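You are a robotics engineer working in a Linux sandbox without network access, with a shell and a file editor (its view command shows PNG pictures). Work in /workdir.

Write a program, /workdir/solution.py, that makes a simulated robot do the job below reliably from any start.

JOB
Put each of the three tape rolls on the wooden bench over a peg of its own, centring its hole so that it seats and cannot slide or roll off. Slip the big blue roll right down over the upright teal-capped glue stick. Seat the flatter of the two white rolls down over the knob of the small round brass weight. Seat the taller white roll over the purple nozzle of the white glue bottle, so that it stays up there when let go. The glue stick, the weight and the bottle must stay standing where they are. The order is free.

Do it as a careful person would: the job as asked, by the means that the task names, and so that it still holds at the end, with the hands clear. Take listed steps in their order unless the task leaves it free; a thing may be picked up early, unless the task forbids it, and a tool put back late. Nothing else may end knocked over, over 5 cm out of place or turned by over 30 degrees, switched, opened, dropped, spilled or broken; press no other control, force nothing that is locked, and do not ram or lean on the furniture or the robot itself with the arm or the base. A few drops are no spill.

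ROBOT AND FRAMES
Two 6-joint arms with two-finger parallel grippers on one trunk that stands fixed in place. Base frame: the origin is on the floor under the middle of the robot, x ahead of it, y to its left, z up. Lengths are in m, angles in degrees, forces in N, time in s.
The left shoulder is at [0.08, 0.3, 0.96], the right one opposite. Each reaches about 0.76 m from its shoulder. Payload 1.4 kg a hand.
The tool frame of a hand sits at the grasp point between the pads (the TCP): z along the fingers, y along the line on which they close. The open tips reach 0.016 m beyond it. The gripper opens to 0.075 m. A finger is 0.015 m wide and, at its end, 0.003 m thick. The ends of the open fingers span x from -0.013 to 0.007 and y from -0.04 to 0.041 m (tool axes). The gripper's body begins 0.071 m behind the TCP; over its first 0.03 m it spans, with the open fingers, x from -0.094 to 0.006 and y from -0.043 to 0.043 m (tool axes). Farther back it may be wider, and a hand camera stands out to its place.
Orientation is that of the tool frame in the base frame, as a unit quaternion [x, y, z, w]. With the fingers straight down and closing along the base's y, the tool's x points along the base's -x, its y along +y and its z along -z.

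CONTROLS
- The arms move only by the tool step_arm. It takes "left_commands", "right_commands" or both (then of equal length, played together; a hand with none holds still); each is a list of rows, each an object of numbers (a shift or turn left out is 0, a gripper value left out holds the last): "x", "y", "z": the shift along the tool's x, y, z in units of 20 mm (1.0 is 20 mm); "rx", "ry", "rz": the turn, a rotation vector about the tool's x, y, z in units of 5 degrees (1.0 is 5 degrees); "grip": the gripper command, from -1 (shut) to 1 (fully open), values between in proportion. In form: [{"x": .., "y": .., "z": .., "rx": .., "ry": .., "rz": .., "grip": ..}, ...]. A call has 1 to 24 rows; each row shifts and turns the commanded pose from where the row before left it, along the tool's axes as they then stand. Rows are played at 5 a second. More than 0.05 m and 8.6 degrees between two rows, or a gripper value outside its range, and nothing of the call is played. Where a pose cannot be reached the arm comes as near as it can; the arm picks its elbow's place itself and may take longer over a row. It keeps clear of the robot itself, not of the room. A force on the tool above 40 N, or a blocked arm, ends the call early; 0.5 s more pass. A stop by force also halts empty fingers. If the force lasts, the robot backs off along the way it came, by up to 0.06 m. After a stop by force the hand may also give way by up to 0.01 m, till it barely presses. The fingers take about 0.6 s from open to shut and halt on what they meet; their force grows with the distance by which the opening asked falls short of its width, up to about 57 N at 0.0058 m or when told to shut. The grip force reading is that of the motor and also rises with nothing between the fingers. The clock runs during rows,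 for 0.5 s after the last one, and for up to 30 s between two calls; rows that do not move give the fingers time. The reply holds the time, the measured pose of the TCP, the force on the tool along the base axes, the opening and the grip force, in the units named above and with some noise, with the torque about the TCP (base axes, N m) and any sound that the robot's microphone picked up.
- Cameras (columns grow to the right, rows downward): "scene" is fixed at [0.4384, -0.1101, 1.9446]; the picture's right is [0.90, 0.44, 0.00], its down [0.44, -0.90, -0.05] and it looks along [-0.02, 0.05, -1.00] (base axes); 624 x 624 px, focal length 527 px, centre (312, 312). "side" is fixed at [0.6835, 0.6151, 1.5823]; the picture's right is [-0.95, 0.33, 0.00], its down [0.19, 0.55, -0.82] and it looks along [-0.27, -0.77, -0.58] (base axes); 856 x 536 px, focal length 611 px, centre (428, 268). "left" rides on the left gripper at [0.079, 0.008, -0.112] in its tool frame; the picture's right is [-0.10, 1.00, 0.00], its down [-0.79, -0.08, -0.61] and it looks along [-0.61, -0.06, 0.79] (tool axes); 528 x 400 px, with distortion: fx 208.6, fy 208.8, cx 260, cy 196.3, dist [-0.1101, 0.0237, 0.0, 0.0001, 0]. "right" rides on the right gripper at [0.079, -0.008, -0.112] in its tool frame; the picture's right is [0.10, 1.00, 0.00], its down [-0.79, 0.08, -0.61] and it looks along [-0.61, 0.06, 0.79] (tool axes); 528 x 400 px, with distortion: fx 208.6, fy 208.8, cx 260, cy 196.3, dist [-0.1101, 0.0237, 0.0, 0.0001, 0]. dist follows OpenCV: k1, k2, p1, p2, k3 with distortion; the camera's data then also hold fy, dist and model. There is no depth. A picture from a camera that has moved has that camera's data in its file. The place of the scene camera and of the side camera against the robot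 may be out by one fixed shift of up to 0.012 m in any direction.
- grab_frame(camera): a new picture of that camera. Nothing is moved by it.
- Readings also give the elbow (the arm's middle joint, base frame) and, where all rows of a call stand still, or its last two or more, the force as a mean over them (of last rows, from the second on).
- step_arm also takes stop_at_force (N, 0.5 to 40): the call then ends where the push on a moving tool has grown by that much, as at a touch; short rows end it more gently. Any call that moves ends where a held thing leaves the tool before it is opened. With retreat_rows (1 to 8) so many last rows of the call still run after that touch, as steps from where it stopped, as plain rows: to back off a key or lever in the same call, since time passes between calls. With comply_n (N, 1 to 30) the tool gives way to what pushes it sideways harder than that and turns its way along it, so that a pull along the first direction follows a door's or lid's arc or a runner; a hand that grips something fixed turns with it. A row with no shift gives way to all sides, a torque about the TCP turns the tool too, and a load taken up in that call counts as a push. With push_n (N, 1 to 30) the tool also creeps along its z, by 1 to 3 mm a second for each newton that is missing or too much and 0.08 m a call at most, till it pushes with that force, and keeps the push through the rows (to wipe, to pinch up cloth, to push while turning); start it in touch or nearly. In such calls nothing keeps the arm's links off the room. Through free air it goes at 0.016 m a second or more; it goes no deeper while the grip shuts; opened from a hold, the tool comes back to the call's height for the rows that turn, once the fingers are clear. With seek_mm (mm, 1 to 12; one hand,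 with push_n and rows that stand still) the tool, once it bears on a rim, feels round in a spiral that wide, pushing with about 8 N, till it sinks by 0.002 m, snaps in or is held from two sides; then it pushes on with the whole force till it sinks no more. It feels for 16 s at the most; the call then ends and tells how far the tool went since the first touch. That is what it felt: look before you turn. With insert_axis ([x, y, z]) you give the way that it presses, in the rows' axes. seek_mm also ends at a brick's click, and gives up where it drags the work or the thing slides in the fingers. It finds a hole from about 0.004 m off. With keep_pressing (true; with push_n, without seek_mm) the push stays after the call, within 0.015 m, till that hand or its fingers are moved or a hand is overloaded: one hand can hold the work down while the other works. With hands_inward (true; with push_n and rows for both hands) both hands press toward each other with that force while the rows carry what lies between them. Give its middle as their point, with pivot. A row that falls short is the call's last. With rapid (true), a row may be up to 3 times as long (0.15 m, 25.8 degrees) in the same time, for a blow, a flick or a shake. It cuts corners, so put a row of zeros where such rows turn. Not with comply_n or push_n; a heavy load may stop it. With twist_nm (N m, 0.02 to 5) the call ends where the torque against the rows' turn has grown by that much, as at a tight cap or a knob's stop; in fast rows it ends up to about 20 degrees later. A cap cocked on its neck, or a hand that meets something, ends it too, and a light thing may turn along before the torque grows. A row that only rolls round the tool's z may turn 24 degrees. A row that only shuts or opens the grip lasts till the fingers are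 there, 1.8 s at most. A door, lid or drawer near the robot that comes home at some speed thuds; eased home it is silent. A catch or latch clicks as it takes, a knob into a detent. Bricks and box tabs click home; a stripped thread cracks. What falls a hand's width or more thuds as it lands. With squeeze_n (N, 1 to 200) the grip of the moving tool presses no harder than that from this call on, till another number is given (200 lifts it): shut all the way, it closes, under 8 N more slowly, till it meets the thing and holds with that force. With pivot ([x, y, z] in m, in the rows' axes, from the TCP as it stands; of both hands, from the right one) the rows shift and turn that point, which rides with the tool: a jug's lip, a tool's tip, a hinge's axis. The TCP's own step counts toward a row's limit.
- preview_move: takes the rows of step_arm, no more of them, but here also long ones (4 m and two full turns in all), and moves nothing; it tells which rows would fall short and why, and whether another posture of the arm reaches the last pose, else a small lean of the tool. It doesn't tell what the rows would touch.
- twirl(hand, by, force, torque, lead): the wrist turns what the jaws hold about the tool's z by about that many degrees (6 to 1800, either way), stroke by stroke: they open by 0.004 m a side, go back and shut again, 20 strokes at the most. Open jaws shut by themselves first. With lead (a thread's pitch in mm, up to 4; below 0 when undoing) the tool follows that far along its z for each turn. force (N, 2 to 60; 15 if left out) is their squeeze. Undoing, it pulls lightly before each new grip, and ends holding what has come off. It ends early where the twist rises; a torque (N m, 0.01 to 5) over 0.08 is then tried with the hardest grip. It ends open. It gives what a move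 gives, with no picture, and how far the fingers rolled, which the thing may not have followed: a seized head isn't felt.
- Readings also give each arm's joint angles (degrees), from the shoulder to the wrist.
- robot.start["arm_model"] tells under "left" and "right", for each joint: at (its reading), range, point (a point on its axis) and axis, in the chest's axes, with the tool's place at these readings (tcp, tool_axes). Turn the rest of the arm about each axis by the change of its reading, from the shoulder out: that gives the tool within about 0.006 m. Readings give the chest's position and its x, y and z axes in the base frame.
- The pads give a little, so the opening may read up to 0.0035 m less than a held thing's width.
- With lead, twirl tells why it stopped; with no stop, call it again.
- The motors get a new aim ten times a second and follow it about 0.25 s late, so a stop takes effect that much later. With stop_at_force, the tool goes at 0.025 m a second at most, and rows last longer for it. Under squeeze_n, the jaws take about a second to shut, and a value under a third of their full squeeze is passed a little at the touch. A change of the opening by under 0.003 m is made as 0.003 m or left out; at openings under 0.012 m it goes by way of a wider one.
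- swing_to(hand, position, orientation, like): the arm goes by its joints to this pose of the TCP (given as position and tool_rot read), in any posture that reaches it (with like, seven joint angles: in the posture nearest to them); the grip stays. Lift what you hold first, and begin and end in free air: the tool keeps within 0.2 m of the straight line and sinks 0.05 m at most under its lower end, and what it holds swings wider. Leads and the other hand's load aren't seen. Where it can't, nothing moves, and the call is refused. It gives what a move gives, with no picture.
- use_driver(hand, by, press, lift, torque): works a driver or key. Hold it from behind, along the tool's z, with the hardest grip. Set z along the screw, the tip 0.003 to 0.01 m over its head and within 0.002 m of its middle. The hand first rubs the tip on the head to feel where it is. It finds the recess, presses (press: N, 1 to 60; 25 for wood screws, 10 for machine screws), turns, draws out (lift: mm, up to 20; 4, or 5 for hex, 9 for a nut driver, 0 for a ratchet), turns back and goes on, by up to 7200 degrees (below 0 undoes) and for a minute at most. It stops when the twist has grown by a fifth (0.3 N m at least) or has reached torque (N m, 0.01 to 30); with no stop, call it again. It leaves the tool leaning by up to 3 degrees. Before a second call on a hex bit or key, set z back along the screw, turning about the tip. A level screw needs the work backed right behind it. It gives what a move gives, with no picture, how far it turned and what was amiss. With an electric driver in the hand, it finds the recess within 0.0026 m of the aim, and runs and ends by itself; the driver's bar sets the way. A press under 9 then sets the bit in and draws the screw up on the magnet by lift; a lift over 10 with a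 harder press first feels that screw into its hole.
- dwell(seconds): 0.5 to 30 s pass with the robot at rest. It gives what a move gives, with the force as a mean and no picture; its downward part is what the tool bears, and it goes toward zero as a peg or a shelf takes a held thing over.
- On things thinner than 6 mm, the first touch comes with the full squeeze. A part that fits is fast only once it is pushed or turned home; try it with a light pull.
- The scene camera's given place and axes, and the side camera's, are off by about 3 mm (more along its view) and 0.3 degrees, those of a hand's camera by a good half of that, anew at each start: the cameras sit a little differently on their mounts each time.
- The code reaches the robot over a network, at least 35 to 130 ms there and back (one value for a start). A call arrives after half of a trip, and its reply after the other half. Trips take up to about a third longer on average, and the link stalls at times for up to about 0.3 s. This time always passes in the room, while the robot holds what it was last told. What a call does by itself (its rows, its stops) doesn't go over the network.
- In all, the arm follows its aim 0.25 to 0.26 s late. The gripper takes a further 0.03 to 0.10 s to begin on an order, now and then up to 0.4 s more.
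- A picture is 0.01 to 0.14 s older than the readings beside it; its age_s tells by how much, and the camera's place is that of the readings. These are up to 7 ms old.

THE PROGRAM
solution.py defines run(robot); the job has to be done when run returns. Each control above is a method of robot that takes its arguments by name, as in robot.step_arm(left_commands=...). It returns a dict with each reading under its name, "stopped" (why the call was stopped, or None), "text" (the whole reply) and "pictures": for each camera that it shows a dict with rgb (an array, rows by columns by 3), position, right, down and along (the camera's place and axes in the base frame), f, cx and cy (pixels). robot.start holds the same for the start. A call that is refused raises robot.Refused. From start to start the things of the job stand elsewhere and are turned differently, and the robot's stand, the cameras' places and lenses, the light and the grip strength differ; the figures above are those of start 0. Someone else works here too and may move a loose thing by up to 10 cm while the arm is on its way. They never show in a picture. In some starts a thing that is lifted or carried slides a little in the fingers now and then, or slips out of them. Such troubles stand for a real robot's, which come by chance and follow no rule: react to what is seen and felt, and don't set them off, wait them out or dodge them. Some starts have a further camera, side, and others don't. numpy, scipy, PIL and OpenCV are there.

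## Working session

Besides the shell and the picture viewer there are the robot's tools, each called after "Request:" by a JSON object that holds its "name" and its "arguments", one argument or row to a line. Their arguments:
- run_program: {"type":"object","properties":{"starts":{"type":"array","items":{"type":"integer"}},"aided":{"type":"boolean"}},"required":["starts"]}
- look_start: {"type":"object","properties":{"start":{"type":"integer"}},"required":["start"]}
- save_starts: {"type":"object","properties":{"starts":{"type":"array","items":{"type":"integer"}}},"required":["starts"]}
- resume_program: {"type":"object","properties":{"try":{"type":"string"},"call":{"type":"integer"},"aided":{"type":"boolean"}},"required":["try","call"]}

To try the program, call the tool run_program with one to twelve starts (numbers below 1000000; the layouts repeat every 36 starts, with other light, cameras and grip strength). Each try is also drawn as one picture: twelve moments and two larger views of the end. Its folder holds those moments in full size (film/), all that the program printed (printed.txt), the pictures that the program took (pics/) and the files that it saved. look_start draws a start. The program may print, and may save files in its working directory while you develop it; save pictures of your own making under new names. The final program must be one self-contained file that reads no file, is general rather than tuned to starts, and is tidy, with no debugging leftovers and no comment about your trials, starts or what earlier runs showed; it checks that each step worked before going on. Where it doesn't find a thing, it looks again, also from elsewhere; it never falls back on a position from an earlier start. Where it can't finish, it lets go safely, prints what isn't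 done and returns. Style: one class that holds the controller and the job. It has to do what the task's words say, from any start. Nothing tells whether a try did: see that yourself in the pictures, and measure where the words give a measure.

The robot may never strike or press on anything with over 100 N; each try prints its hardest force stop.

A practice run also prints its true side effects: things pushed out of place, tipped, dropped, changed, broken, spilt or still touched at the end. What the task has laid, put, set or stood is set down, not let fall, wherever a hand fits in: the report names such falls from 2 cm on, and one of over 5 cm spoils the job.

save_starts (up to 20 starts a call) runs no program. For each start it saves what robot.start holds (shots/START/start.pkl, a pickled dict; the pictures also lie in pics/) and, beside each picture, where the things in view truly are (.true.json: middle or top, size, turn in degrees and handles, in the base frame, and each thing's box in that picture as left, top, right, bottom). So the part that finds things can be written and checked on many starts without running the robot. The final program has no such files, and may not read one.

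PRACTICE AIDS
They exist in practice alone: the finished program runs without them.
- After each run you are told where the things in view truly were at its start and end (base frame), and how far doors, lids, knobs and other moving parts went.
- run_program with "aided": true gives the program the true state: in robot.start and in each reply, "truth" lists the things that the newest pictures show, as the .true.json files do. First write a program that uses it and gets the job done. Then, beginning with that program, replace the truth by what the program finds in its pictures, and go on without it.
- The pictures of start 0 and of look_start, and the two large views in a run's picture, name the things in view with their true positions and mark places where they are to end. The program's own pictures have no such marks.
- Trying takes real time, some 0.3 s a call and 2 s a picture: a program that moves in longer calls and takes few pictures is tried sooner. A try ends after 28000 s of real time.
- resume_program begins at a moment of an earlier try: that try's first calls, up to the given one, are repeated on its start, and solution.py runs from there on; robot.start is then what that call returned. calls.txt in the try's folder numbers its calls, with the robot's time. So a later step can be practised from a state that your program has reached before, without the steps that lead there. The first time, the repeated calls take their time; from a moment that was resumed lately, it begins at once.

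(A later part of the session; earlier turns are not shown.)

```bash
cd /workdir && cat src/b_vision.py
```

```text
# ---------------------------------------------------------------- pictures

def make_view(picture):
    u, _, vt = np.linalg.svd(np.array([picture[k] for k in ("right", "down", "along")], float).T)
    dist = picture.get("dist")
    rgb = np.ascontiguousarray(picture["rgb"], np.uint8)
    return Record(rgb=rgb, eye=np.array(picture["position"], float), axes=u @ vt,
                  focal=np.array([picture["f"], picture.get("fy", picture["f"])], float),
                  centre=np.array([picture["cx"], picture["cy"]], float) - 0.5,
                  dist=np.zeros(5) if dist is None else np.array(dist, float),
                  covered=np.zeros(rgb.shape[:2], np.uint8))


def distort(view, xy):
    k1, k2, p1, p2, k3 = view.dist
    x, y = xy[..., 0], xy[..., 1]
    r2 = x * x + y * y
    gain = 1 + r2 * (k1 + r2 * (k2 + r2 * k3))
    bent = [x * gain + 2 * p1 * x * y + p2 * (r2 + 2 * x * x),
            y * gain + 2 * p2 * x * y + p1 * (r2 + 2 * y * y)]
    return np.stack(bent, -1) * view.focal + view.centre


def undistort(view, pixels):
    xy = (pixels - view.centre) / view.focal
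    for _ in range(25):
        xy = xy + 0.8 * (pixels - distort(view, xy)) / view.focal
    return xy


def project(view, points):
    local = (points - view.eye) @ view.axes
    return distort(view, np.clip(local[..., :2] / np.maximum(local[..., 2:], 1e-4), -3, 3))


def pixel_values(image, pixels):
    index = np.rint(pixels).astype(int)
    return image[index[..., 1].clip(0, image.shape[0] - 1),
                 index[..., 0].clip(0, image.shape[1] - 1)]


def in_sight(view, points, others=()):
    """Which points lie in the picture, hidden neither by the robot nor by the other things."""
    pixels = project(view, points)
    seen = ((pixels > 3) & (pixels < np.array(view.covered.shape[::-1]) - 4)).all(-1)
    seen &= pixel_values(view.covered, pixels) == 0
    for other in others:
        seen &= ~hides(other, view.eye, points)
    return seen


def wood_colour(view):
    """The colour of the bench top in this picture, if enough of it shows."""
    points = grid(np.arange(0.42, 0.68, 0.01), np.arange(-0.25, 0.3, 0.01), [BENCH])
    colours = pixel_values(view.rgb, project(view, points[in_sight(view, points)]))
    colours = colours[colours[:, 0] < 250]
    return np.median(colours, axis=0) + 1.0 if len(colours) > 60 else None


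def analyse(view, wood):
    """Adds maps of colour and of edge strength to a view; the bench sets the white balance."""
    def above(value, low, high):
        return np.clip((value - low) / (high - low), 0, 1)

    image = view.rgb.astype(np.float32)
    view.lab = cv2.GaussianBlur(cv2.cvtColor(image / 255, cv2.COLOR_RGB2Lab), (0, 0), 0.6)
    view.lab *= np.float32([1, 1.5, 1.5])
    image = cv2.GaussianBlur(image, (0, 0), 0.7)
    r, g, b = cv2.split(image * np.float32(1 if wood is None else [200, 165, 135] / wood) + 4)
    view.colours = {
        "blue": above(b / r, 1.25, 1.5) * above(b / g, 1.15, 1.3) * above(g / r, 0.95, 1.1),
        "teal": above(g / r, 1.2, 1.45) * above(b / r, 1.1, 1.3) * above(g / b, 0.8, 0.9),
        "purple": above(b / g, 1.2, 1.45) * above(r / g, 1.05, 1.2),
        "brass": above(g / b, 1.45, 1.75) * above(r / g, 0.95, 1.05),
        "green": above(g / r, 0.95, 1.03) * above(g / b, 1.0, 1.08) * above(-r, -140, -115),
        "white": above(b / r, 0.71, 0.77) * above(r / b, 0.8, 0.9) * above(g, 75, 105),
    }
    dx, dy = (cv2.Sobel(view.lab, -1, *order) / 8 for order in ((1, 0), (0, 1)))
    slopes = [norm(dx * np.float32(np.cos(a)) + dy * np.float32(np.sin(a)))
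              for a in np.arange(8) * np.pi / 8]
    view.edges = np.stack([cv2.GaussianBlur(s / (s + 4), (0, 0), 0.6) for s in slopes])


def straight_edges(view):
    """The straight edges in a view, each as the rays (camera axes) to its two ends."""
    height, width = view.covered.shape
    cx, cy = view.centre
    span = undistort(view, np.array([[0, cy], [width - 1, cy], [cx, 0], [cx, height - 1]]))
    low, high, step = span.min(0), span.max(0), 1 / (1.3 * view.focal[0])
    plane = np.stack(np.meshgrid(*(np.arange(low[i], high[i], step) for i in (0, 1))), -1)
    grey = cv2.remap(cv2.cvtColor(view.rgb, cv2.COLOR_RGB2GRAY), np.float32(distort(view, plane)),
                     None, cv2.INTER_CUBIC, borderMode=cv2.BORDER_REPLICATE)
    ends = cv2.createLineSegmentDetector().detect(grey)[0]
    ends = np.zeros((0, 2, 2)) if ends is None else ends.reshape(-1, 2, 2).astype(float)
    ends = ends[norm(ends[:, 0] - ends[:, 1]) > 16] * step + low
    share = np.linspace(0.1, 0.9, 5)[:, None]
    along = distort(view, ends[:, :1] * share + ends[:, 1:] * (1 - share))
    ends = ends[pixel_values(view.covered, along).mean(1) < 0.3]
    return unit(np.concatenate([ends, np.ones((len(ends), 2, 1))], -1))


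def room_axes(view):
    """The directions along which the furniture's edges run, from an overhead view."""
    rays = straight_edges(view) @ view.axes.T
    run = np.diff(rays[..., :2] / rays[..., 2:], axis=1)[:, 0]
    tried = np.arange(-45, 45, 0.1) * DEG
    miss = (np.arctan2(run[:, 1], run[:, 0]) - tried[:, None] + 45 * DEG) % (90 * DEG) - 45 * DEG
    return turn_about(UP, tried[(np.exp(-(miss / DEG) ** 2) @ norm(run)).argmax()])


def square_to_room(view, room, doubt):
    """The turn of the camera that lines its straight edges up with the room, and its covariance."""
    ends = straight_edges(view)
    normal, middle = np.cross(ends[:, 0], ends[:, 1]), unit(ends.sum(1))
    noise = np.hypot(0.002, 1.2 / (norm(normal) * view.focal[0]) ** 1.5)
    rows, axes, prior = np.arange(len(ends)), view.axes, np.eye(3) / (5 * DEG) ** 2
    for slack in np.r_[np.geomspace(max(doubt, 0.5 * DEG), 0.15 * DEG, 14), 0, 0, 0]:
        planes = unit(normal) @ axes.T
        lever = np.sqrt(np.maximum(1 - (middle @ axes.T @ room) ** 2, 1e-4))
        misses = planes @ room / lever
        nearest = np.abs(misses).argmin(1)
        miss, lever = misses[rows, nearest], lever[rows, nearest]
        slope = np.cross(planes, room.T[nearest]) / lever[:, None]
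        sigma = np.hypot(noise, slack)
        weight = (lever > 0.2) / (sigma * (1 + (miss / sigma / 2) ** 2)) ** 2
        information = (slope.T * weight) @ slope + prior
        pull = slope.T @ (weight * miss) + prior @ turn_of(axes @ view.axes.T)
        axes = turn(-np.linalg.solve(information, pull)) @ axes
    if (np.abs(miss) < 3 * noise).sum() < 20:
        return None
    return turn_of(axes @ view.axes.T), 4 * np.linalg.inv(information)


def outline(view, thing):
    """Points and tangents along the thing's silhouette and sharp edges, as the view sees them."""
    profile, frame = thing.shape.profile, tilt_to(thing.axis)
    eye = (view.eye - thing.foot) @ frame
    out, bearing = max(np.hypot(eye[0], eye[1]), 1e-6), np.arctan2(eye[1], eye[0])
    distance = norm(eye - profile[:, 1].mean() * UP)
    spacing = 1.5 * max(distance, 0.08) / view.focal[0]
    sides = np.diff(profile[:, :2], axis=0)
    normals = unit(sides[:, ::-1] * [1, -1])
    points, tangents = [], []
    for i, (r, z, kind) in enumerate(profile[:-1]):
        if r > 0 and kind != FAINT:
            ring = circle(r, z, max(8, int(2 * np.pi * r / spacing)))
            before, after = (n[0] * (ring[:, :2] @ eye[:2] / r - r) + n[1] * (eye[2] - z) > 0
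                             for n in normals[[i - 1, i]])
            ring = ring[before | after if kind == SHARP else before != after]
            points.append(ring)
            tangents.append(np.cross(UP, ring) / r)
        if normals[i, 0] > 0.3:
            cosine = (r - normals[i, 1] / normals[i, 0] * (eye[2] - z)) / out
            count = round(norm(sides[i]) * out / distance / spacing)
            if abs(cosine) < 1 and count:
                section = profile[i, :2] + np.outer((np.arange(count) + 0.5) / count, sides[i])
                for a in bearing + np.arccos(cosine) * np.array([-1, 1]):
                    plane = np.array([[np.cos(a), np.sin(a), 0], UP])
                    points.append(section @ plane)
                    tangents.append(np.tile(unit(sides[i]) @ plane, (count, 1)))
    points = np.concatenate(points) @ frame.T + thing.foot
    shown = ~hides(thing, view.eye, points)
    return points[shown], np.concatenate(tangents)[shown] @ frame.T


def visible_outline(view, thing, others):
    """The outline's points in sight, their normals in the picture, and their share of it."""
    points, tangents = outline(view, thing)
    seen = in_sight(view, points, others)
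    points, tangents = points[seen], tangents[seen]
    along = unit(project(view, points + 0.1 * MM * tangents) - project(view, points))
    return points, along[:, ::-1] * [1, -1], seen.sum() / max(len(seen), 1)


def visible_paint(view, thing, others):
    """Points that show the thing's colour: those on its top and sides that face the camera."""
    frame, paint = tilt_to(thing.axis), thing.shape.paint
    points = np.concatenate([circle(r, z, 20) for r, z in paint]) @ frame.T + thing.foot
    normals = np.concatenate([circle(0, 1, 20)] + [circle(1, 0, 20)] * (len(paint) - 1))
    points = points[(normals @ frame.T * unit(view.eye - points)).sum(1) > 0.4]
    return points[in_sight(view, points, [thing, *others])]


def nearest_edges(view, pixels, normals, reach):
    """How far along each normal the picture has an edge (pixels), and how strong that is."""
    steps = np.arange(-reach - 1, reach + 1.01, 0.5)
    lines = pixels[:, None] + normals[:, None] * steps[:, None]
    across = (normals[:, ::-1] * [1, -1])[:, None]
    shades = sum(cv2.remap(view.lab, np.float32(lines + k * across), None, cv2.INTER_CUBIC,
                           borderMode=cv2.BORDER_REPLICATE) for k in (-1, 0, 1)) / 3
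    slope, steps = norm(shades[:, 2:] - shades[:, :-2]), steps[2:-2]
    before, at, after = slope[:, :-2], slope[:, 1:-1], slope[:, 2:]
    merit = np.where((at >= before) & (at > after), at * np.exp(-(steps / reach) ** 2), 0)
    best = np.arange(len(pixels)), merit.argmax(1)
    bend = np.minimum(before[best] - 2 * at[best] + after[best], -1e-6)
    found = merit[best] > 0
    return (steps[best[1]] + 0.25 * (before[best] - after[best]) / bend) * found, at[best] * found


def rough_fit(view, thing, spread, others):
    """Shifts the thing, within the covariance spread, to where edges and colour agree best."""
    points, normals, _ = visible_outline(view, thing, others)
    if len(points) < 12:
        return thing
    points, normals = (a[::1 + len(points) // 120] for a in (points, normals))
    pixels = project(view, points)
    motion = np.stack([project(view, points + MM * e) - pixels for e in np.eye(3)], -1) / MM
    motion = np.einsum("nij,ni->nj", motion, normals)
    root = 3.3 * np.linalg.cholesky(spread)
    squares, directions = np.linalg.eigh(root.T @ motion.T @ motion @ root / len(points))
    counts = np.minimum(np.sqrt(np.maximum(squares, 0)) / 0.8 + 0.5, [3, 18, 24]).astype(int)
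    trials = grid(*(np.arange(-n, n + 1) / max(n, 1) for n in counts))
    trials = trials[norm(trials) <= 1.01]
    shifts = (trials @ (root @ directions).T)[:, None]
    slant = np.rint(np.arctan2(normals[:, 1], normals[:, 0]) * 8 / np.pi).astype(int) % 8
    moved = project(view, points + shifts)
    merit = sum(pixel_values(view.edges[k], moved[:, slant == k]).sum(1) for k in range(8))
    merit = merit / len(points) - 0.04 * norm(trials) ** 2
    paint = visible_paint(view, thing, others)
    if len(paint):
        colour = view.colours[thing.shape.colour]
        merit += 0.4 * pixel_values(colour, project(view, paint + shifts)).mean(1)
    return placed(thing.name, thing.foot + shifts[merit.argmax(), 0], thing.axis)


def fit(view, guess, spread, others=(), tilt_doubt=1e-4):
    """Fits a thing's outline to the picture near a guess. None if too little of it is in sight.

    The result also has its covariance, the share of its outline in sight, the share of that
    which lies on edges (support), how well its colour matches, and whether it counts as found.
    """
    thing = rough_fit(view, guess, spread, others)
    start = thing.foot
    prior = np.eye(5) / tilt_doubt ** 2
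    prior[:3, :3] = np.linalg.inv(4 * spread + np.eye(3) * (2 * MM) ** 2)
    for reach in (3, 2.5, 2, 1.5, 1.5, 1.5):
        points, normals, share = visible_outline(view, thing, others)
        if len(points) < 16 or share < 0.2:
            return None
        pixels = project(view, points)
        miss, strength = nearest_edges(view, pixels, normals, reach)
        slope = np.stack([((project(view, points + 1e-5 * e) - pixels) * normals).sum(1) / 1e-5
                          for e in np.eye(3)], 1)
        hinges = tilt_to(thing.axis)[:, :2]
        slope = np.hstack([slope, np.cross(points - thing.foot, slope) @ hinges])
        weight = (np.minimum(strength / 6, 1) / (1 + (3 * miss / reach) ** 2) / 0.4) ** 2
        covariance = np.linalg.inv((slope.T * weight) @ slope + prior)
        gone = np.r_[thing.foot - start, np.cross(guess.axis, thing.axis) @ hinges]
        step = covariance @ (slope.T @ (weight * miss) - prior @ gone)
        thing = placed(thing.name, thing.foot + step[:3], turn(hinges @ step[3:]) @ thing.axis)
    paint = project(view, visible_paint(view, thing, others))
    colours = pixel_values(view.colours[thing.shape.colour], paint)
    ray = points.mean(0) - view.eye
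    pixel = norm(ray) / view.focal[0]
    thing.covariance = (covariance[:3, :3] + np.eye(3) * (0.15 * pixel) ** 2
                        + np.outer(ray, ray) * (0.12 * pixel / thing.shape.radius) ** 2)
    thing.share = share
    thing.support = np.mean((np.abs(miss) < 0.75) * np.clip(strength - 1, 0, 1))
    thing.match = colours.mean() if len(colours) else 0.0
    thing.found = thing.support > 0.6 and thing.match > 0.5
    return thing


def search(view, name, others, height=0.0):
    """Looks for a thing all over the bench. Gives the fits that count as found, best first."""
    shape = SHAPES[name]
    colour = view.colours[shape.colour] * (view.covered == 0)
    colour[[0, -1]], colour[:, [0, -1]] = 0, 0
    feet = grid(np.arange(0.3, 0.95, 0.004), np.arange(-0.5, 0.6, 0.004), [BENCH + height])
    radius, level = shape.paint[0]
    for count, least in ((4, 0.2), (16, 0.45)):
        merit = pixel_values(colour, project(view, feet[:, None] + circle(radius, level, count)))
        feet, merit = feet[merit.mean(1) > least], merit.mean(1)[merit.mean(1) > least]
    blanks = [circle(shape.radius + 8 * MM, level, 16)]
    if name in PEG_OF:
        blanks.append(circle(0.6 * shape.profile[0, 0], level, 8))
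    for blank in blanks:
        merit = merit - 0.6 * pixel_values(colour, project(view, feet[:, None] + blank)).mean(1)
    fits = []
    while len(feet) and merit.max() > 0.2 and len(fits) < 8:
        foot = feet[merit.argmax()]
        fits.append(fit(view, placed(name, foot), np.diag([4 * MM, 4 * MM, MM]) ** 2, others))
        apart = norm(feet - foot) > 0.025
        feet, merit = feet[apart], merit[apart]
    fits = [f for f in fits if f and f.found and f.share > 0.45]
    return sorted(fits, key=lambda f: -f.support - 0.3 * f.match)


def find_press(view, room):
    """The middle of the screw press, from the front of its dark green base. None if unseen."""
    step = 2 * MM
    xs, ys = np.arange(0.45, 1.1, step), np.arange(-0.6, 0.6, step)
    points = grid(xs, ys, [BENCH]) @ room.T
    seen = in_sight(view, points).reshape(len(xs), len(ys))
    pixels = project(view, points).reshape(len(xs), len(ys), 2)
    green = np.float32((2 * pixel_values(view.colours["green"], pixels) - 1) * seen)
    light = np.where(seen, np.log(pixel_values(view.lab, pixels)[..., 0] + 40), np.nan)
    ahead, across = np.float32(np.nan_to_num(np.gradient(light)))
    rim = 15
    area, front, sides = np.zeros((3, rim + 35, round(2 * PRESS[0, 1] / step) + 1), np.float32)
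    area[:rim], area[rim:], front[rim], sides[rim:, 0], sides[rim:, -1] = -1, 1, -100, -100, 100
    merit = sum(cv2.matchTemplate(image, pattern, cv2.TM_CCORR)
                for image, pattern in ((green, area), (ahead, front), (across, sides)))
    i, j = np.unravel_index(merit.argmax(), merit.shape)
    if merit[i, j] < 0.3 * area.size:
        return None
    return room @ [xs[i + rim] + PRESS[0, 0], ys[j] + PRESS[0, 1], BENCH]
```

```bash
cd /workdir && cat src/c_arm.py
```

```text
# ---------------------------------------------------------------- arms

def link_frames(arm, joints):
    """The frame at the end of each link; the last is the tool's."""
    frames = [pose(SHOULDER[arm])]
    for i, (axis, link) in enumerate(zip(JOINT_AXES, LINKS)):
        frames.append(frames[-1] @ swivel(axis, joints[..., i]) @ pose(link))
    return np.stack(frames[1:])


def solve_joints(arm, tool):
    """The joint angles for a tool pose, elbow up. Out of reach, the elbow comes out straight."""
    wrist = tool[..., :3, 3] - tool[..., :3, :3] @ LINKS[5] - SHOULDER[arm]
    yaw = np.arctan2(wrist[..., 1], wrist[..., 0])
    local = turn_about(UP, -yaw) @ tool[..., :3, :3]
    slope = np.arctan2(local[..., 0, 2], local[..., 2, 2]) % (2 * np.pi)
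    offset, upper, fore, last = norm(LINKS[:4])
    out = norm(wrist[..., :2]) - offset - last * np.sin(slope)
    up = wrist[..., 2] - last * np.cos(slope)
    cosine = (out ** 2 + up ** 2 - upper ** 2 - fore ** 2) / (2 * upper * fore)
    elbow = np.arccos(np.clip(cosine, -1, 1))
    shoulder = np.arctan2(out, up) - np.arctan2(fore * np.sin(elbow), upper + fore * np.cos(elbow))
    return np.stack([yaw, shoulder, elbow, slope - shoulder - elbow,
                     -np.arcsin(np.clip(local[..., 1, 2], -1, 1)),
                     np.arctan2(local[..., 1, 0], local[..., 1, 1])], -1)


def joint_margins(joints):
    return np.minimum(joints - JOINT_LIMITS[:, 0], JOINT_LIMITS[:, 1] - joints)


def overhangs(arm, joints):
    """How far out the tool is from each joint: the joints sag in proportion."""
    ends = link_frames(arm, joints)[..., :2, 3]
    return np.moveaxis(norm(np.roll(ends, 1, axis=0) - ends[-1]), 0, -1)


def hand_parts(opening, mount):
    """The hand as a list of convex parts in the tool frame, each as points with a radius."""
    finger = np.array([(x, opening / 2 + y, z)
                       for z, far, near, thickness in np.r_[FINGER, (FINGER[1:] + FINGER[:-1]) / 2]
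                       for x in np.linspace(far, near, int((near - far) / 0.014) + 2)
                       for y in (0, thickness)])
    body = grid(np.linspace(-94, 6, 8), np.linspace(-43, 43, 7), [-71, -88]) * MM
    motor = np.linspace((-44, 0, -110), (-44, 0, -170), 4) * MM
    camera = np.linspace(mount[:3, 3] - 12 * MM * mount[:3, 2], motor[1], 6)
    return [(finger, 0), (finger * [1, -1, 1], 0), (body, 0), (motor, 0.034), (camera, 0.019)]


def arm_parts(frames, opening, mount):
    """The whole arm as such parts, given the frames of its links."""
    upper = np.linspace(-LINKS[1], 0, 7)
    fore = np.linspace(-LINKS[2] - 0.04 * AHEAD, 0, 7)
    wrist = np.array([(0, 0, -74), (0, 0, -37), (0, 0, 0), (-60, 0, 0), (-55, 0, -50)]) * MM
    links = [(1, upper, 0.045), (2, fore, 0.045), (3, wrist, 0.04)]
    links += [(5, points, radius) for points, radius in hand_parts(opening, mount)]
    return [(transform(frames[i], points), radius) for i, points, radius in links]


def rim_points(name):
    shape = SHAPES[name]
    return np.r_[circle(shape.radius, 0, 24), circle(shape.radius, shape.height, 24)]


def block_distance(side, top):
    """The signed distance to the nearest of some blocks, from those to their sides and tops."""
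    outside = np.sqrt(np.maximum(side, 0) ** 2 + np.maximum(top, 0) ** 2)
    return (outside + np.minimum(np.maximum(side, top), 0)).min(0)


def press_distance(press, points):
    u, v, w = ((points - press[:3, 3]) @ press[:3, :3]).T
    depth, width, height = PRESS.T[..., None]
    return block_distance(np.maximum(np.abs(u) - depth, np.abs(v) - width), w - height)


def thing_distance(thing, points):
    x, y, z = (points - thing.foot).T
    radius, height = thing.shape.columns.T[..., None]
    height = height + radius * norm(thing.axis[:2])
    return block_distance(np.sqrt(x * x + y * y) - radius, z - height)


def clearances(parts, things, press):
    """The gap of each part to the bench, to the press and to each thing: [..., part, obstacle].

    Wide gaps are only roughly measured.
    """
    obstacles = [partial(press_distance, press)] + [partial(thing_distance, t) for t in things]
    table = []
    for points, radius in parts:
        clouds = points.reshape(-1, *points.shape[-2:])
        spans = norm(clouds[0] - clouds[0, :, None]).max(1)
        gaps = [clouds[..., 2].min(1) - BENCH]
        for distance in obstacles:
            gap = distance(clouds[:, spans.argmin()]) - spans.min()
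            near = gap - radius < 0.03
            gap[near] = distance(clouds[near].reshape(-1, 3)).reshape(-1, len(spans)).min(1)
            gaps.append(gap)
        table.append(np.stack(gaps, -1).reshape(*points.shape[:-2], -1) - radius)
    return np.stack(table, -2)


def crowding(gaps):
    """A cost that grows as parts come near to obstacles."""
    return 6 * np.exp(np.minimum(-gaps / (4 * MM), 20)).sum((-1, -2))


def grasps_of(roll, pitches, side):
    """Tool poses in the roll's frame, with the fingers pitched forward from straight down."""
    handling, frames = HANDLING[roll], swivel(LEFT, np.pi - pitches)
    tip = frames[:, 2, :3] @ ([FINGER[0, 2], 0, FINGER[0, 0]] - PAD)
    pads = np.outer(handling.tip - tip, UP) + [handling.beyond, side * handling.beside, 0]
    return pose(pads) @ frames @ pose(-PAD)


def cover(view, parts, margin):
    """Marks the pixels that these parts of the robot may take up."""
    for points, radius in parts:
        depth = (points - view.eye) @ view.axes[:, 2]
        ahead = depth > radius + 0.02
        if ahead.any():
            hull = cv2.convexHull(np.int32(np.rint(project(view, points[ahead]))))
            width = 2 * (radius + margin) * view.focal[0] / depth[ahead].mean()
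            cv2.fillConvexPoly(view.covered, hull, 1)
            cv2.polylines(view.covered, [hull], True, 1, int(width) + 1)
```

```bash
cd /workdir && sed -n 1,330p src/d_job.py
```

```text
# ---------------------------------------------------------------- the job

class Job:
    """Sees, plans and moves. A step that doesn't work out raises RuntimeError."""

    def __init__(self, robot):
        self.robot = robot
        pictures = robot.start["pictures"]
        views = {c: make_view(pictures[c]) for c in ("scene", "side", *ARMS) if c in pictures}
        self.mounts = {camera: pose(view.eye, view.axes) for camera, view in views.items()}
        self.room = room_axes(views["scene"])
        self.wood = {}
        self.press = pose(10 * AHEAD)
        self.hands = {}
        for arm in ARMS:
            tool = self.read_pose(robot.start, arm)
            self.mounts[arm] = np.linalg.inv(tool) @ self.mounts[arm]
            self.hands[arm] = Record(command=tool, joints=solve_joints(arm, tool),
                                     opening=robot.start[f"{arm}_gripper_width"],
                                     bias=np.zeros(6), slack=JOINT_SLACK.copy(), way=np.zeros(6))
        unknowns = {(camera, kind): doubt for camera in views for kind, doubt
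                    in (ARM_ERRORS if camera in ARMS else CAMERA_ERRORS).items()}
        unknowns.update({name: np.ones(3) for name in THINGS})
        ends = np.cumsum([len(doubt) for doubt in unknowns.values()])
        self.index = {key: slice(end - len(unknowns[key]), end) for key, end in zip(unknowns, ends)}
        self.state = np.zeros(ends[-1])
        self.covariance = np.diag(np.concatenate(list(unknowns.values())) ** 2)
        self.axes = {}
        self.whites_told_apart = 0.0
        self.released = set()
        self.seated = set()
        self.load = None

    # ------------------------------------------------------------ estimates

    @staticmethod
    def read_pose(reply, arm):
        rotation = Rotation.from_quat(reply[f"{arm}_tool_rot"]).as_matrix()
        return pose(reply[f"{arm}_position"], rotation)

    def arm_errors(self, arm, joints, state):
        """By how much the joint angles and the arm's place truly differ from the readings."""
        base, drift, offset, wobble, sag = (state[..., self.index[arm, kind]] for kind
                                            in ("base", "drift", "joints", "wobble", "sag"))
        return offset + wobble + sag * overhangs(arm, joints), base + drift

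    def frames(self, arm, state):
        joints = self.hands[arm].joints
        angles, shift = self.arm_errors(arm, joints, state)
        return pose(shift) @ link_frames(arm, joints + angles)

    def tool(self, arm):
        return self.frames(arm, self.state)[-1]

    def postures(self, arm, tools):
        """The joint readings at which the tool truly has these poses, and the links' frames."""
        shift = self.arm_errors(arm, np.zeros(6), self.state)[1]
        joints = solve_joints(arm, pose(-shift) @ tools)
        readings = joints - self.arm_errors(arm, joints, self.state)[0]
        return readings, pose(shift) @ link_frames(arm, joints)

    def camera_pose(self, camera, state):
        shift, twist = (state[..., self.index[camera, kind]] for kind in ("shift", "turn"))
        mount = self.mounts[camera] @ pose(shift, turn(twist))
        return self.frames(camera, state)[-1] @ mount if camera in ARMS else mount

    def thing(self, name):
        return placed(name, self.state[self.index[name]], self.axes[name])

    def things(self, but=None):
        return [self.thing(name) for name in THINGS if name in self.axes and name != but]

    def carried(self):
        frame = self.tool(self.load.arm) @ np.linalg.inv(self.load.grasp)
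        return placed(self.load.name, frame[:3, 3], frame[:3, 2])

    def hold(self, roll):
        """Notes how the carried roll lies in the hand."""
        tool = self.tool(self.load.arm)
        ahead = unit(np.cross(tool[:3, 1], roll.axis))
        frame = pose(roll.foot, np.stack([ahead, np.cross(roll.axis, ahead), roll.axis], 1))
        self.load.grasp = np.linalg.inv(frame) @ tool

    def loosen(self, key, keep, doubt):
        """Lets the filter forget part of what it knows of one unknown."""
        part = self.index[key]
        self.state[part] *= keep
        self.covariance[part] *= keep
        self.covariance[:, part] *= keep
        self.covariance[part, part] += np.diag(np.square(doubt))

    def relocate(self, thing, doubt):
        self.loosen(thing.name, 0, doubt)
        self.state[self.index[thing.name]] = thing.foot
        self.axes[thing.name] = thing.axis

    def note_pose(self, arm, reading):
        hand = self.hands[arm]
        joints = solve_joints(arm, reading)
        keep = np.exp(-np.sqrt(norm(joints - hand.joints) / (20 * DEG)))
        hand.joints = joints
        for kind in ("wobble", "drift"):
            self.loosen((arm, kind), keep, np.sqrt(1 - keep ** 2) * np.array(ARM_ERRORS[kind]))

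    def expect(self, measure):
        """The expected value of a function of the state, its slope and its covariance."""
        value = measure(self.state)
        slope = (measure(self.state + 1e-6 * np.eye(len(self.state))) - value).T / 1e-6
        return value, slope, slope @ self.covariance @ slope.T

    def fuse(self, view, measure, seen, noise):
        """Takes a measurement from a view into the filter, unless it is far from the expected."""
        prior = self.state
        for _ in range(2):
            value, slope, spread = self.expect(measure)
            surprise = seen - value + slope @ (self.state - prior)
            inverse = np.linalg.inv(spread + noise)
            if surprise @ inverse @ surprise > 25:
                self.state = prior
                return False
            gain = self.covariance @ slope.T @ inverse
            self.state = prior + gain @ surprise
        self.covariance = self.covariance - gain @ (spread + noise) @ gain.T
        self.aim(view)
        return True

    def aim(self, view):
        frame = self.camera_pose(view.camera, self.state)
        view.eye, view.axes = frame[:3, 3], frame[:3, :3]

    def sighting(self, camera, name):
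        """Where a thing lies in a camera's axes, as a function of the state."""
        def measure(state):
            frame = np.linalg.inv(self.camera_pose(camera, state))
            return transform(frame, state[..., None, self.index[name]])[..., 0, :]
        return measure

    def register(self, view, thing):
        """Takes a fitted thing into the filter; it may have been nudged since it was last seen."""
        measurement = (self.sighting(view.camera, thing.name), (thing.foot - view.eye) @ view.axes,
                       view.axes.T @ thing.covariance @ view.axes)
        self.axes[thing.name] = thing.axis
        if self.fuse(view, *measurement):
            return True
        self.loosen(thing.name, 1, [4 * MM, 4 * MM, 4 * MM * (thing.name in self.released)])
        return self.fuse(view, *measurement)

    # ------------------------------------------------------------ looking

    def take_view(self, camera):
        view = make_view(self.robot.grab_frame(camera=camera)["pictures"][camera])
        view.camera = camera
        if camera in ARMS:
            self.note_pose(camera, pose(view.eye, view.axes) @ np.linalg.inv(self.mounts[camera]))
        self.aim(view)
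        for arm, hand in self.hands.items():
            if arm == camera:
                parts = hand_parts(hand.opening + 3 * MM, self.mounts[arm])[:-1]
                cover(view, [(transform(self.tool(arm), p), radius) for p, radius in parts], 0)
            else:
                frames = self.frames(arm, self.state)
                cover(view, arm_parts(frames, hand.opening, self.mounts[arm]), 6 * MM)
        if camera in ARMS:
            self.level(view)
        if self.wood.get(camera) is None:
            self.wood[camera] = wood_colour(view)
        analyse(view, self.wood[camera])
        return view

    def level(self, view):
        """Corrects a hand camera's direction by the straight edges of the room."""
        axes = view.axes

        def measure(state):
            return turn_of(self.camera_pose(view.camera, state)[..., :3, :3] @ axes.T)

        result = square_to_room(view, self.room, np.sqrt(np.trace(self.expect(measure)[2])))
        if result:
            self.fuse(view, measure, *result)

    def screens(self, name):
        """The things that may hide this one."""
        return self.things(but=name) + ([self.carried()] if self.load else [])

    def fit_at(self, view, name, model):
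        """Fits a model where the named thing is expected."""
        spread = view.axes @ self.expect(self.sighting(view.camera, name))[2] @ view.axes.T
        guess = placed(model, self.thing(name).foot, self.axes[name])
        return fit(view, guess, spread + np.diag([1.5 * MM, 1.5 * MM, 0.3 * MM]) ** 2,
                   self.screens(name), 3 * DEG if name in self.released else 1e-4)

    def tell_whites_apart(self, view):
        """Tries both shapes on each white roll, and swaps the names if the other fits better."""
        names = ["flat roll", "tall roll"]
        if self.whites_told_apart > 0.6 or not set(names) <= set(self.axes) - self.released:
            return
        for name, other in permutations(names):
            fits = [self.fit_at(view, name, model) for model in (name, other)]
            if all(fits) and any(f.found for f in fits):
                ray = view.eye - fits[0].foot
                difference = 0.012 * norm(ray[:2]) * view.focal[0] / norm(ray) ** 2
                lead = fits[0].support - fits[1].support
                self.whites_told_apart += lead * min(difference / 8, 1)
        if self.whites_told_apart < 0:
            self.whites_told_apart *= -1
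            self.index.update(zip(names, [self.index[name] for name in reversed(names)]))

    def seek(self, view, name):
        """Looks for a thing all over the bench, and moves its estimate there if it shows."""
        alike = [t for t in self.screens(name) if t.shape.colour == SHAPES[name].colour]
        for thing in search(view, name, self.screens(name)):
            u, v, _ = transform(np.linalg.inv(self.press), thing.foot[None])[0]
            at_press = u > -PRESS[0, 0] and abs(v) < PRESS[0, 1] + 0.1 * (name == "weight")
            if not at_press and all(norm((t.foot - thing.foot)[:2]) > 0.035 for t in alike):
                self.relocate(placed(name, [*thing.foot[:2], BENCH]), [0.05, 0.05, 0.3 * MM])
                self.released.discard(name)
                return self.register(view, thing)
        return False

    def watch_load(self, view):
        """Measures how the roll lies in the fingers. False if it isn't seen there."""
        expected, tool = self.carried(), self.tool(self.load.arm)[:3, :3]
        fits = []
        for tilt, slide in ((0, 1.5), (0, 5), (12, 5), (-12, 5), (25, 5), (-25, 5)):
            twist = turn_about(tool[:, 1], tilt * DEG)
            middle = expected.axis * expected.shape.height / 2
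            guess = placed(expected.name, expected.foot + middle - twist @ middle,
                           twist @ expected.axis)
            spread = tool @ np.diag([slide * MM, 1.2 * MM, slide * MM]) ** 2 @ tool.T
            result = fit(view, guess, spread, self.things(), 8 * DEG)
            if result and result.support > 0.55:
                fits.append(result)
                if result.support > 0.7 and not tilt:
                    break
        if fits:
            self.hold(max(fits, key=lambda f: f.support))
        return bool(fits)

    def look(self, camera, wanted=()):
        """Updates the estimates from a new picture and gives the names of the things seen.

        Wanted things that aren't where they are expected are searched for.
        """
        view = self.take_view(camera)
        if camera == "scene":
            middle = find_press(view, self.room)
            self.press = self.press if middle is None else pose(middle, self.room)
        self.tell_whites_apart(view)
        seen, hidden = set(), {self.load.name} if self.load else set()
        for thing in sorted(self.things(), key=lambda t: norm(t.foot - view.eye)):
            result = self.fit_at(view, thing.name, thing.name)
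            if result and result.found and self.register(view, result):
                seen.add(thing.name)
            elif not result or result.share < 0.6:
                hidden.add(thing.name)
        missing = [name for name in THINGS if name in wanted and name not in seen | hidden]
        if {"flat roll", "tall roll"} <= set(missing):
            self.whites_told_apart = 0.0
        seen |= {name for name in missing if self.seek(view, name)}
        if self.load and self.load.arm == camera and self.watch_load(view):
            seen.add(self.load.name)
        self.seated = {roll for roll in (self.seated | seen) & self.released if self.on_peg(roll)}
        return seen

    def on_peg(self, name):
        roll, handling = self.thing(name), HANDLING[name]
        off = roll.foot - self.thing(PEG_OF[name]).foot - handling.seat * UP
        return (norm(off[:2]) < handling.play + 3 * MM and abs(off[2]) < 5 * MM
                and tilt_of(roll.axis) < 12 * DEG)

    def look_round(self, wanted):
        """Goes through the cameras until these things have been seen. Gives those that weren't."""
        wanted = set(wanted)
        for camera in self.mounts:
            if wanted:
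                wanted -= self.look(camera, wanted)
        return wanted

    def survey(self):
        """Makes sure of all things, if need be from over the bench. Gives those not found."""
        def unfinished(names):
            return set(names) - self.seated - {PEG_OF[roll] for roll in self.seated}

        lost = unfinished(self.look_round(THINGS))
        for arm in reversed(ARMS):
            for bearing, pitch in ((0, 45), (35, 45), (60, 45), (20, 70), (-20, 55)):
                if lost:
                    self.travel(arm, self.lookout(arm, bearing * DEG, 0.33, 0.27, pitch * DEG))
                    lost = unfinished(lost - self.look(arm, lost))
            self.park(arm)
        return lost

    # ------------------------------------------------------------ moving

    def send(self, arm, rows, **options):
        hand = self.hands[arm]
        reply = self.robot.step_arm(**{f"{arm}_commands": rows}, **options)
        self.note_pose(arm, self.read_pose(reply, arm))
        hand.opening = reply[f"{arm}_gripper_width"]
        if reply["stopped"]:
            hand.command = self.read_pose(reply, arm)
        load = self.load
        if load and load.arm == arm and hand.opening < HANDLING[load.name].width - 10 * MM:
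            self.load = None
            raise RuntimeError(f"the {load.name} has left the fingers")
        if reply["stopped"]:
            raise RuntimeError(f"the {arm} arm was stopped: {reply['stopped']}")

    def open_to(self, arm, width):
        self.send(arm, [{"grip": float(2 * width / FULL_OPENING - 1)}, {"x": 0.0}])

    def follow(self, arm, tools):
        """Takes the tool through these poses. Each joint is led by the lag that friction causes."""
        hand = self.hands[arm]
        before = previous = hand.joints
        lead, way, rows = solve_joints(arm, hand.command) - before, np.zeros(6), []
        for joints in self.postures(arm, tools)[0]:
            moving = np.abs(joints - previous) > 0.04 * DEG
            way = np.where(moving, np.sign(joints - previous), way)
            lead = np.where(moving, hand.bias + way * hand.slack, lead)
            previous = np.where(moving, joints, previous)
            goal = link_frames(arm, np.clip(joints + lead, *JOINT_LIMITS.T))[-1]
            step = np.linalg.inv(hand.command) @ goal
            shift, twist = step[:3, 3].round(4), turn_of(step[:3, :3])
            hand.command = hand.command @ pose(shift, turn(twist))
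            values = np.r_[shift / 0.02, twist / (5 * DEG)].tolist()
            rows.append(dict(zip(("x", "y", "z", "rx", "ry", "rz"), values)))
        for i in range(0, len(rows), 24):
            self.send(arm, rows[i:i + 24])
        lag = solve_joints(arm, hand.command) - hand.joints
```

```bash
cd /workdir && sed -n 331,800p src/d_job.py
```

```text
        miss = 0.7 * np.abs(way) * (lag - hand.bias - way * hand.slack)
        turned_back = (way == -hand.way) & (norm(hand.joints - before) < 8 * DEG)
        hand.slack = np.clip(hand.slack + way * miss / 2 * turned_back, 0.1 * DEG, 2 * DEG)
        hand.bias = np.clip(hand.bias + np.where(turned_back, miss / 2, miss), -4 * DEG, 4 * DEG)
        hand.way = np.where(way != 0, way, hand.way)

    def move(self, arm, goal, stride=0.012):
        self.follow(arm, straight_path(self.tool(arm), goal, stride))

    def lift(self, arm, height):
        """Raises the hand straight up, by this much or as far as it reaches."""
        path = straight_path(self.tool(arm), pose(height * UP) @ self.tool(arm), 0.012)
        margins = joint_margins(self.postures(arm, path)[0]).min(-1)
        self.follow(arm, path[:max(np.cumprod(margins > 0).sum(), 1)])

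    def gaps(self, arm, tools, opening, things, load=None):
        """The joint readings for these poses, and the clearances of the arm and its load there."""
        readings, frames = self.postures(arm, tools)
        parts = arm_parts(frames, opening, self.mounts[arm])
        if load:
            parts.append((transform(tools @ np.linalg.inv(load.grasp), rim_points(load.name)), 0))
        return readings, clearances(parts, things, self.press)

    def route(self, arm, start, goal):
        """The shortest way that keeps clear of everything, by way of two raised stations."""
        load = self.load if self.load and self.load.arm == arm else None
        scene = self.hands[arm].opening, self.things(), load
        needed = np.minimum(self.gaps(arm, np.stack([start, goal]), *scene)[1].min(0), 0.025)

        def length(a, b):
            return norm((a - b)[:3, 3])

        def cost(a, b):
            readings, gaps = self.gaps(arm, straight_path(a, b, 0.02), *scene)
            return (length(a, b) + 40 * np.maximum(needed - gaps.min(0), 0).sum()
                    + 200 * max(1 * DEG - joint_margins(readings).min(), 0))

        def stations(end):
            back = unit((SHOULDER[arm] - end[:3, 3]) * [1, 1, 0])
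            shifts = product((0, 0.04, 0.08, 0.13, 0.19), (0, 0.05, 0.12))
            spots = [pose(up * UP + inward * back) @ end for up, inward in shifts]
            return [(cost(end, spot), spot) for spot in spots]

        options = [(a + b, one, two) for (a, one), (b, two) in product(*map(stations, (start, goal)))]
        least, corners = np.inf, None
        for legs, one, two in sorted(options, key=lambda o: o[0] + length(*o[1:])):
            if legs + length(one, two) < least:
                total = legs + cost(one, two)
                if total < least:
                    least, corners = total, (start, one, two, goal)
        return np.concatenate([straight_path(a, b, 0.03) for a, b in zip(corners, corners[1:])])

    def travel(self, arm, goal):
        self.follow(arm, self.route(arm, self.tool(arm), goal))

    @staticmethod
    def lookout(arm, bearing, reach, height, pitch):
        """A pose for looking, with the arm turned by bearing toward the other side."""
        heading = swivel(UP, bearing if arm == "right" else -bearing)
        return (pose([*SHOULDER[arm][:2], BENCH + height]) @ heading @ pose(reach * AHEAD)
                @ swivel(LEFT, np.pi - pitch))

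    def park(self, arm):
        goal = self.lookout(arm, 0, 0.21, 0.2, 30 * DEG)
        if norm((goal - self.tool(arm))[:3, 3]) > 0.03:
            self.travel(arm, goal)

    # ------------------------------------------------------------ planning

    def rate(self, arm, foot, grasps, rise, opening, things):
        """Rates coming straight down to a roll's place, for each grasp at its best heading.

        Gives the costs, and the tool's poses relative to that place.
        """
        out, swings = foot - SHOULDER[arm], np.arange(-70, 71, 10) * DEG
        holds = swivel(UP, np.arctan2(out[1], out[0]) + swings)[:, None] @ grasps
        tools = pose(foot + np.outer([0, 0.25, 0.6, 1], rise * UP))[:, None, None] @ holds
        readings = self.postures(arm, tools)[0]
        margins = joint_margins(readings).min(0)
        reachable = margins.min(-1) > 2 * DEG
        costs = np.full(reachable.shape, np.inf)
        if reachable.any():
            gaps = self.gaps(arm, tools[:, reachable], opening, things)[1].min(0)
            costs[reachable] = crowding(gaps) + 6 * np.exp(-margins[reachable] / (9 * DEG)).sum(-1)
        costs += (swings[:, None] / (45 * DEG)) ** 2
        best = costs.argmin(0), np.arange(len(grasps))
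        return costs[best], holds[best]

    def rate_seat(self, arm, name, grasps, things):
        """As rate, for the place on the peg. A wide roll may sit off centre to make room."""
        handling, peg = HANDLING[name], self.thing(PEG_OF[name])
        seat = peg.foot + handling.seat * UP
        shifts = np.concatenate([np.zeros((1, 3))] + [circle(r * MM, 0, 8) for r in (5, 10, 15)])
        shifts = shifts[norm(shifts) < 0.7 * handling.play]
        rims = (seat + shifts)[:, None] + rim_points(name)
        extra = crowding(clearances([(rims, 0)], things, self.press)[..., 1:])
        extra += (norm(shifts) / (8 * MM)) ** 2
        rise = peg.shape.height - handling.seat + 0.015
        costs, holds = np.full(len(grasps), np.inf), np.zeros_like(grasps)
        for i in np.argsort(extra)[:9]:
            if extra[i] > costs.min():
                break
            cost, hold = self.rate(arm, seat + shifts[i], grasps, rise, handling.release, things)
            better = cost + extra[i] < costs
            costs[better], holds[better] = cost[better] + extra[i], pose(shifts[i]) @ hold[better]
        return costs, holds

    def plan(self, name, before):
        """The best arm and grasp for a roll, once the rolls named in before are on their pegs."""
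        things = [placed(t.name, self.thing(PEG_OF[t.name]).foot + HANDLING[t.name].seat * UP)
                  if t.name in before else t for t in self.things(but=name)]
        handling, roll, pitches = HANDLING[name], self.thing(name), np.arange(12, 80, 3) * DEG
        best = Record(cost=np.inf)
        for arm, side in product(ARMS, (1, -1) if handling.beside else (0,)):
            grasps = grasps_of(name, pitches, side)
            picks, holds = self.rate(arm, roll.foot, grasps, 0.06, handling.approach, things)
            seats = self.rate_seat(arm, name, grasps, things)[0] + (pitches / (45 * DEG)) ** 2
            costs = picks + (seats + ((pitches - pitches[:, None]) / (4 * DEG)) ** 2).min(1)
            if costs.min() < best.cost:
                best = Record(cost=costs.min(), arm=arm, name=name, hold=holds[costs.argmin()])
        return best

    def choose(self, names):
        """The plan for the roll to do next, in the order that leaves the most room for all."""
        plan = lru_cache(maxsize=None)(self.plan)
        orders = [[plan(name, frozenset(order[:i])) for i, name in enumerate(order)]
                  for order in permutations(names)]
        orders = [plans for plans in orders if plans and plans[0].cost < 100]
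        if not orders:
            return None
        return min(orders, key=lambda plans: round(sum(min(p.cost, 100) for p in plans), 1))[0]

    def plan_seat(self):
        """The carried roll's place relative to its peg's foot, and the tool's rotation there."""
        load, leans = self.load, np.arange(-12, 25, 3) * DEG
        raised = pose(np.outer(HANDLING[load.name].ledge * np.abs(np.sin(leans)), UP))
        costs, holds = self.rate_seat(load.arm, load.name, raised @ swivel(LEFT, -leans) @ load.grasp,
                                      self.things())
        costs += (leans / (4 * DEG)) ** 2
        if costs.min() > 100:
            raise RuntimeError(f"the {PEG_OF[load.name]} can't be reached with this grasp")
        hold = pose(HANDLING[load.name].seat * UP) @ holds[costs.argmin()]
        return hold @ np.linalg.inv(load.grasp)

    # ------------------------------------------------------------ handling the rolls

    def pick(self, plan):
        arm, name, handling = plan.arm, plan.name, HANDLING[plan.name]
        place = self.thing(name).foot

        def over_roll(height):
            return pose(self.thing(name).foot + height * UP) @ plan.hold

        self.open_to(arm, handling.approach)
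        self.travel(arm, over_roll(0.075))
        for height in (0.035, 0.008):
            if name not in self.look(arm, [name]) or norm(self.thing(name).foot - place) > 0.02:
                raise RuntimeError(f"the {name} is no longer where it was")
            self.move(arm, over_roll(height))
        self.look(arm)
        for _ in range(4):
            self.move(arm, over_roll(0))
            if norm((over_roll(0) - self.tool(arm))[:3, 3] * [0.6, 0.6, 1]) < 1.2 * MM:
                break
        self.send(arm, [{"grip": -1.0}, {"x": 0.0}], squeeze_n=SQUEEZE)
        if abs(self.hands[arm].opening - handling.width) > 6 * MM:
            self.open_to(arm, handling.approach)
            raise RuntimeError(f"the fingers missed the {name}")
        self.load = Record(arm=arm, name=name, home=over_roll(0))
        self.hold(self.thing(name))
        self.load.home = self.load.home @ np.linalg.inv(self.load.grasp)
        self.released.discard(name)
        del self.axes[name]
        self.lift(arm, 0.035)
        if name not in self.look(arm):
            raise RuntimeError(f"the {name} doesn't show between the fingers")

    def bring(self, frame):
        """Moves the carried roll straight to a pose."""
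        self.move(self.load.arm, frame @ self.load.grasp)

    def lower(self, seat, nudge):
        """Lowers the roll on to its peg, looking after each step. False if it doesn't go on."""
        arm, name, peg = self.load.arm, self.load.name, PEG_OF[self.load.name]
        handling, place = HANDLING[name], self.thing(peg).foot
        top = SHAPES[peg].height - handling.seat
        tolerance = min(0.7 * MM + handling.play / 5, 3 * MM)
        stalls = waits = 0
        for _ in range(24):
            seen = self.look(arm, [peg])
            target = pose(self.thing(peg).foot) @ seat
            miss = target[:3, 3] - self.carried().foot
            height, clear = -miss[2], -miss[2] > top
            if norm(self.thing(peg).foot - place) > 0.015 or clear and not {name, peg} <= seen:
                return False
            if clear:
                miss += nudge * seat[:3, 0] * [1, 1, 0]
            aligned = norm(miss[:2]) < tolerance * (1 + waits / 3)
            if height < (2.5 + 3 * stalls) * MM:
                return True
            if stalls > 1:
                return False
            if height > top + 7 * MM:
                drop = min(height - top - 4 * MM, 0.02)
            elif aligned:
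                drop, waits = min(height - 1 * MM, 6 * MM + handling.play), 0
            else:
                drop, waits = min(height - top - 2 * MM, 0) * clear, waits + 1
            before = self.tool(arm)
            self.move(arm, pose([*miss[:2], -drop]) @ before)
            if drop > 0:
                stalls = stalls + 1 if (before - self.tool(arm))[2, 3] < 0.3 * drop else 0
        return False

    def let_go(self, rise):
        """Opens the fingers where they are and draws the hand straight up."""
        arm, roll = self.load.arm, self.carried()
        self.load = None
        self.relocate(placed(roll.name, roll.foot), [2 * MM, 2 * MM, 3 * MM])
        self.released.add(roll.name)
        self.open_to(arm, HANDLING[roll.name].release)
        self.lift(arm, rise)

    def seat(self):
        arm, name, peg = self.load.arm, self.load.name, PEG_OF[self.load.name]
        rise = SHAPES[peg].height - HANDLING[name].seat + 0.025
        for nudge in np.array([0, 1, -1, 2, -2]) * 1.2 * MM:
            if self.look_round([peg]):
                raise RuntimeError(f"the {peg} is not to be seen")
            seat = self.plan_seat()
            above = pose(self.thing(peg).foot + rise * UP) @ seat
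            self.travel(arm, above @ self.load.grasp)
            if self.lower(seat, nudge):
                self.let_go(rise + 0.01)
                self.look(arm, [name])
                return
            self.lift(arm, max(above[2, 3] - self.carried().foot[2], 0))
        raise RuntimeError(f"the {name} doesn't go over the {peg}")

    def put_back(self):
        """Sets the carried roll down where it was taken from."""
        arm, home = self.load.arm, self.load.home
        self.travel(arm, pose(0.04 * UP) @ home @ self.load.grasp)
        for height in (0.01, 0.001):
            self.look(arm)
            self.bring(pose(height * UP) @ home)
        self.let_go(0.06)

    def attempt(self, step, *arguments):
        """Runs a step and tells whether it worked."""
        try:
            step(*arguments)
        except (RuntimeError, self.robot.Refused) as trouble:
            print(f"Setback: {trouble}.")
            return False
        return True

    def work(self):
        self.look("scene", THINGS)
        for arm in ARMS:
            self.lift(arm, 0.12)
            self.park(arm)
        for arm in ARMS:
            self.look(arm)
        tries = dict.fromkeys(PEG_OF, 0)
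        while True:
            lost = self.survey()
            plan = self.choose([roll for roll, peg in PEG_OF.items() if tries[roll] < 5
                                and roll not in self.seated and not {roll, peg} & lost])
            if plan is None:
                break
            tries[plan.name] += 1
            if not (self.attempt(self.pick, plan) and self.attempt(self.seat)):
                self.attempt(self.lift, plan.arm, 0.04)
                if self.load:
                    self.attempt(self.put_back)
            self.attempt(self.park, plan.arm)
        for roll, peg in PEG_OF.items():
            if roll not in self.seated:
                print(f"Not done: the {roll} is not on the {peg}.")


def run(robot):
    Job(robot).work()
```

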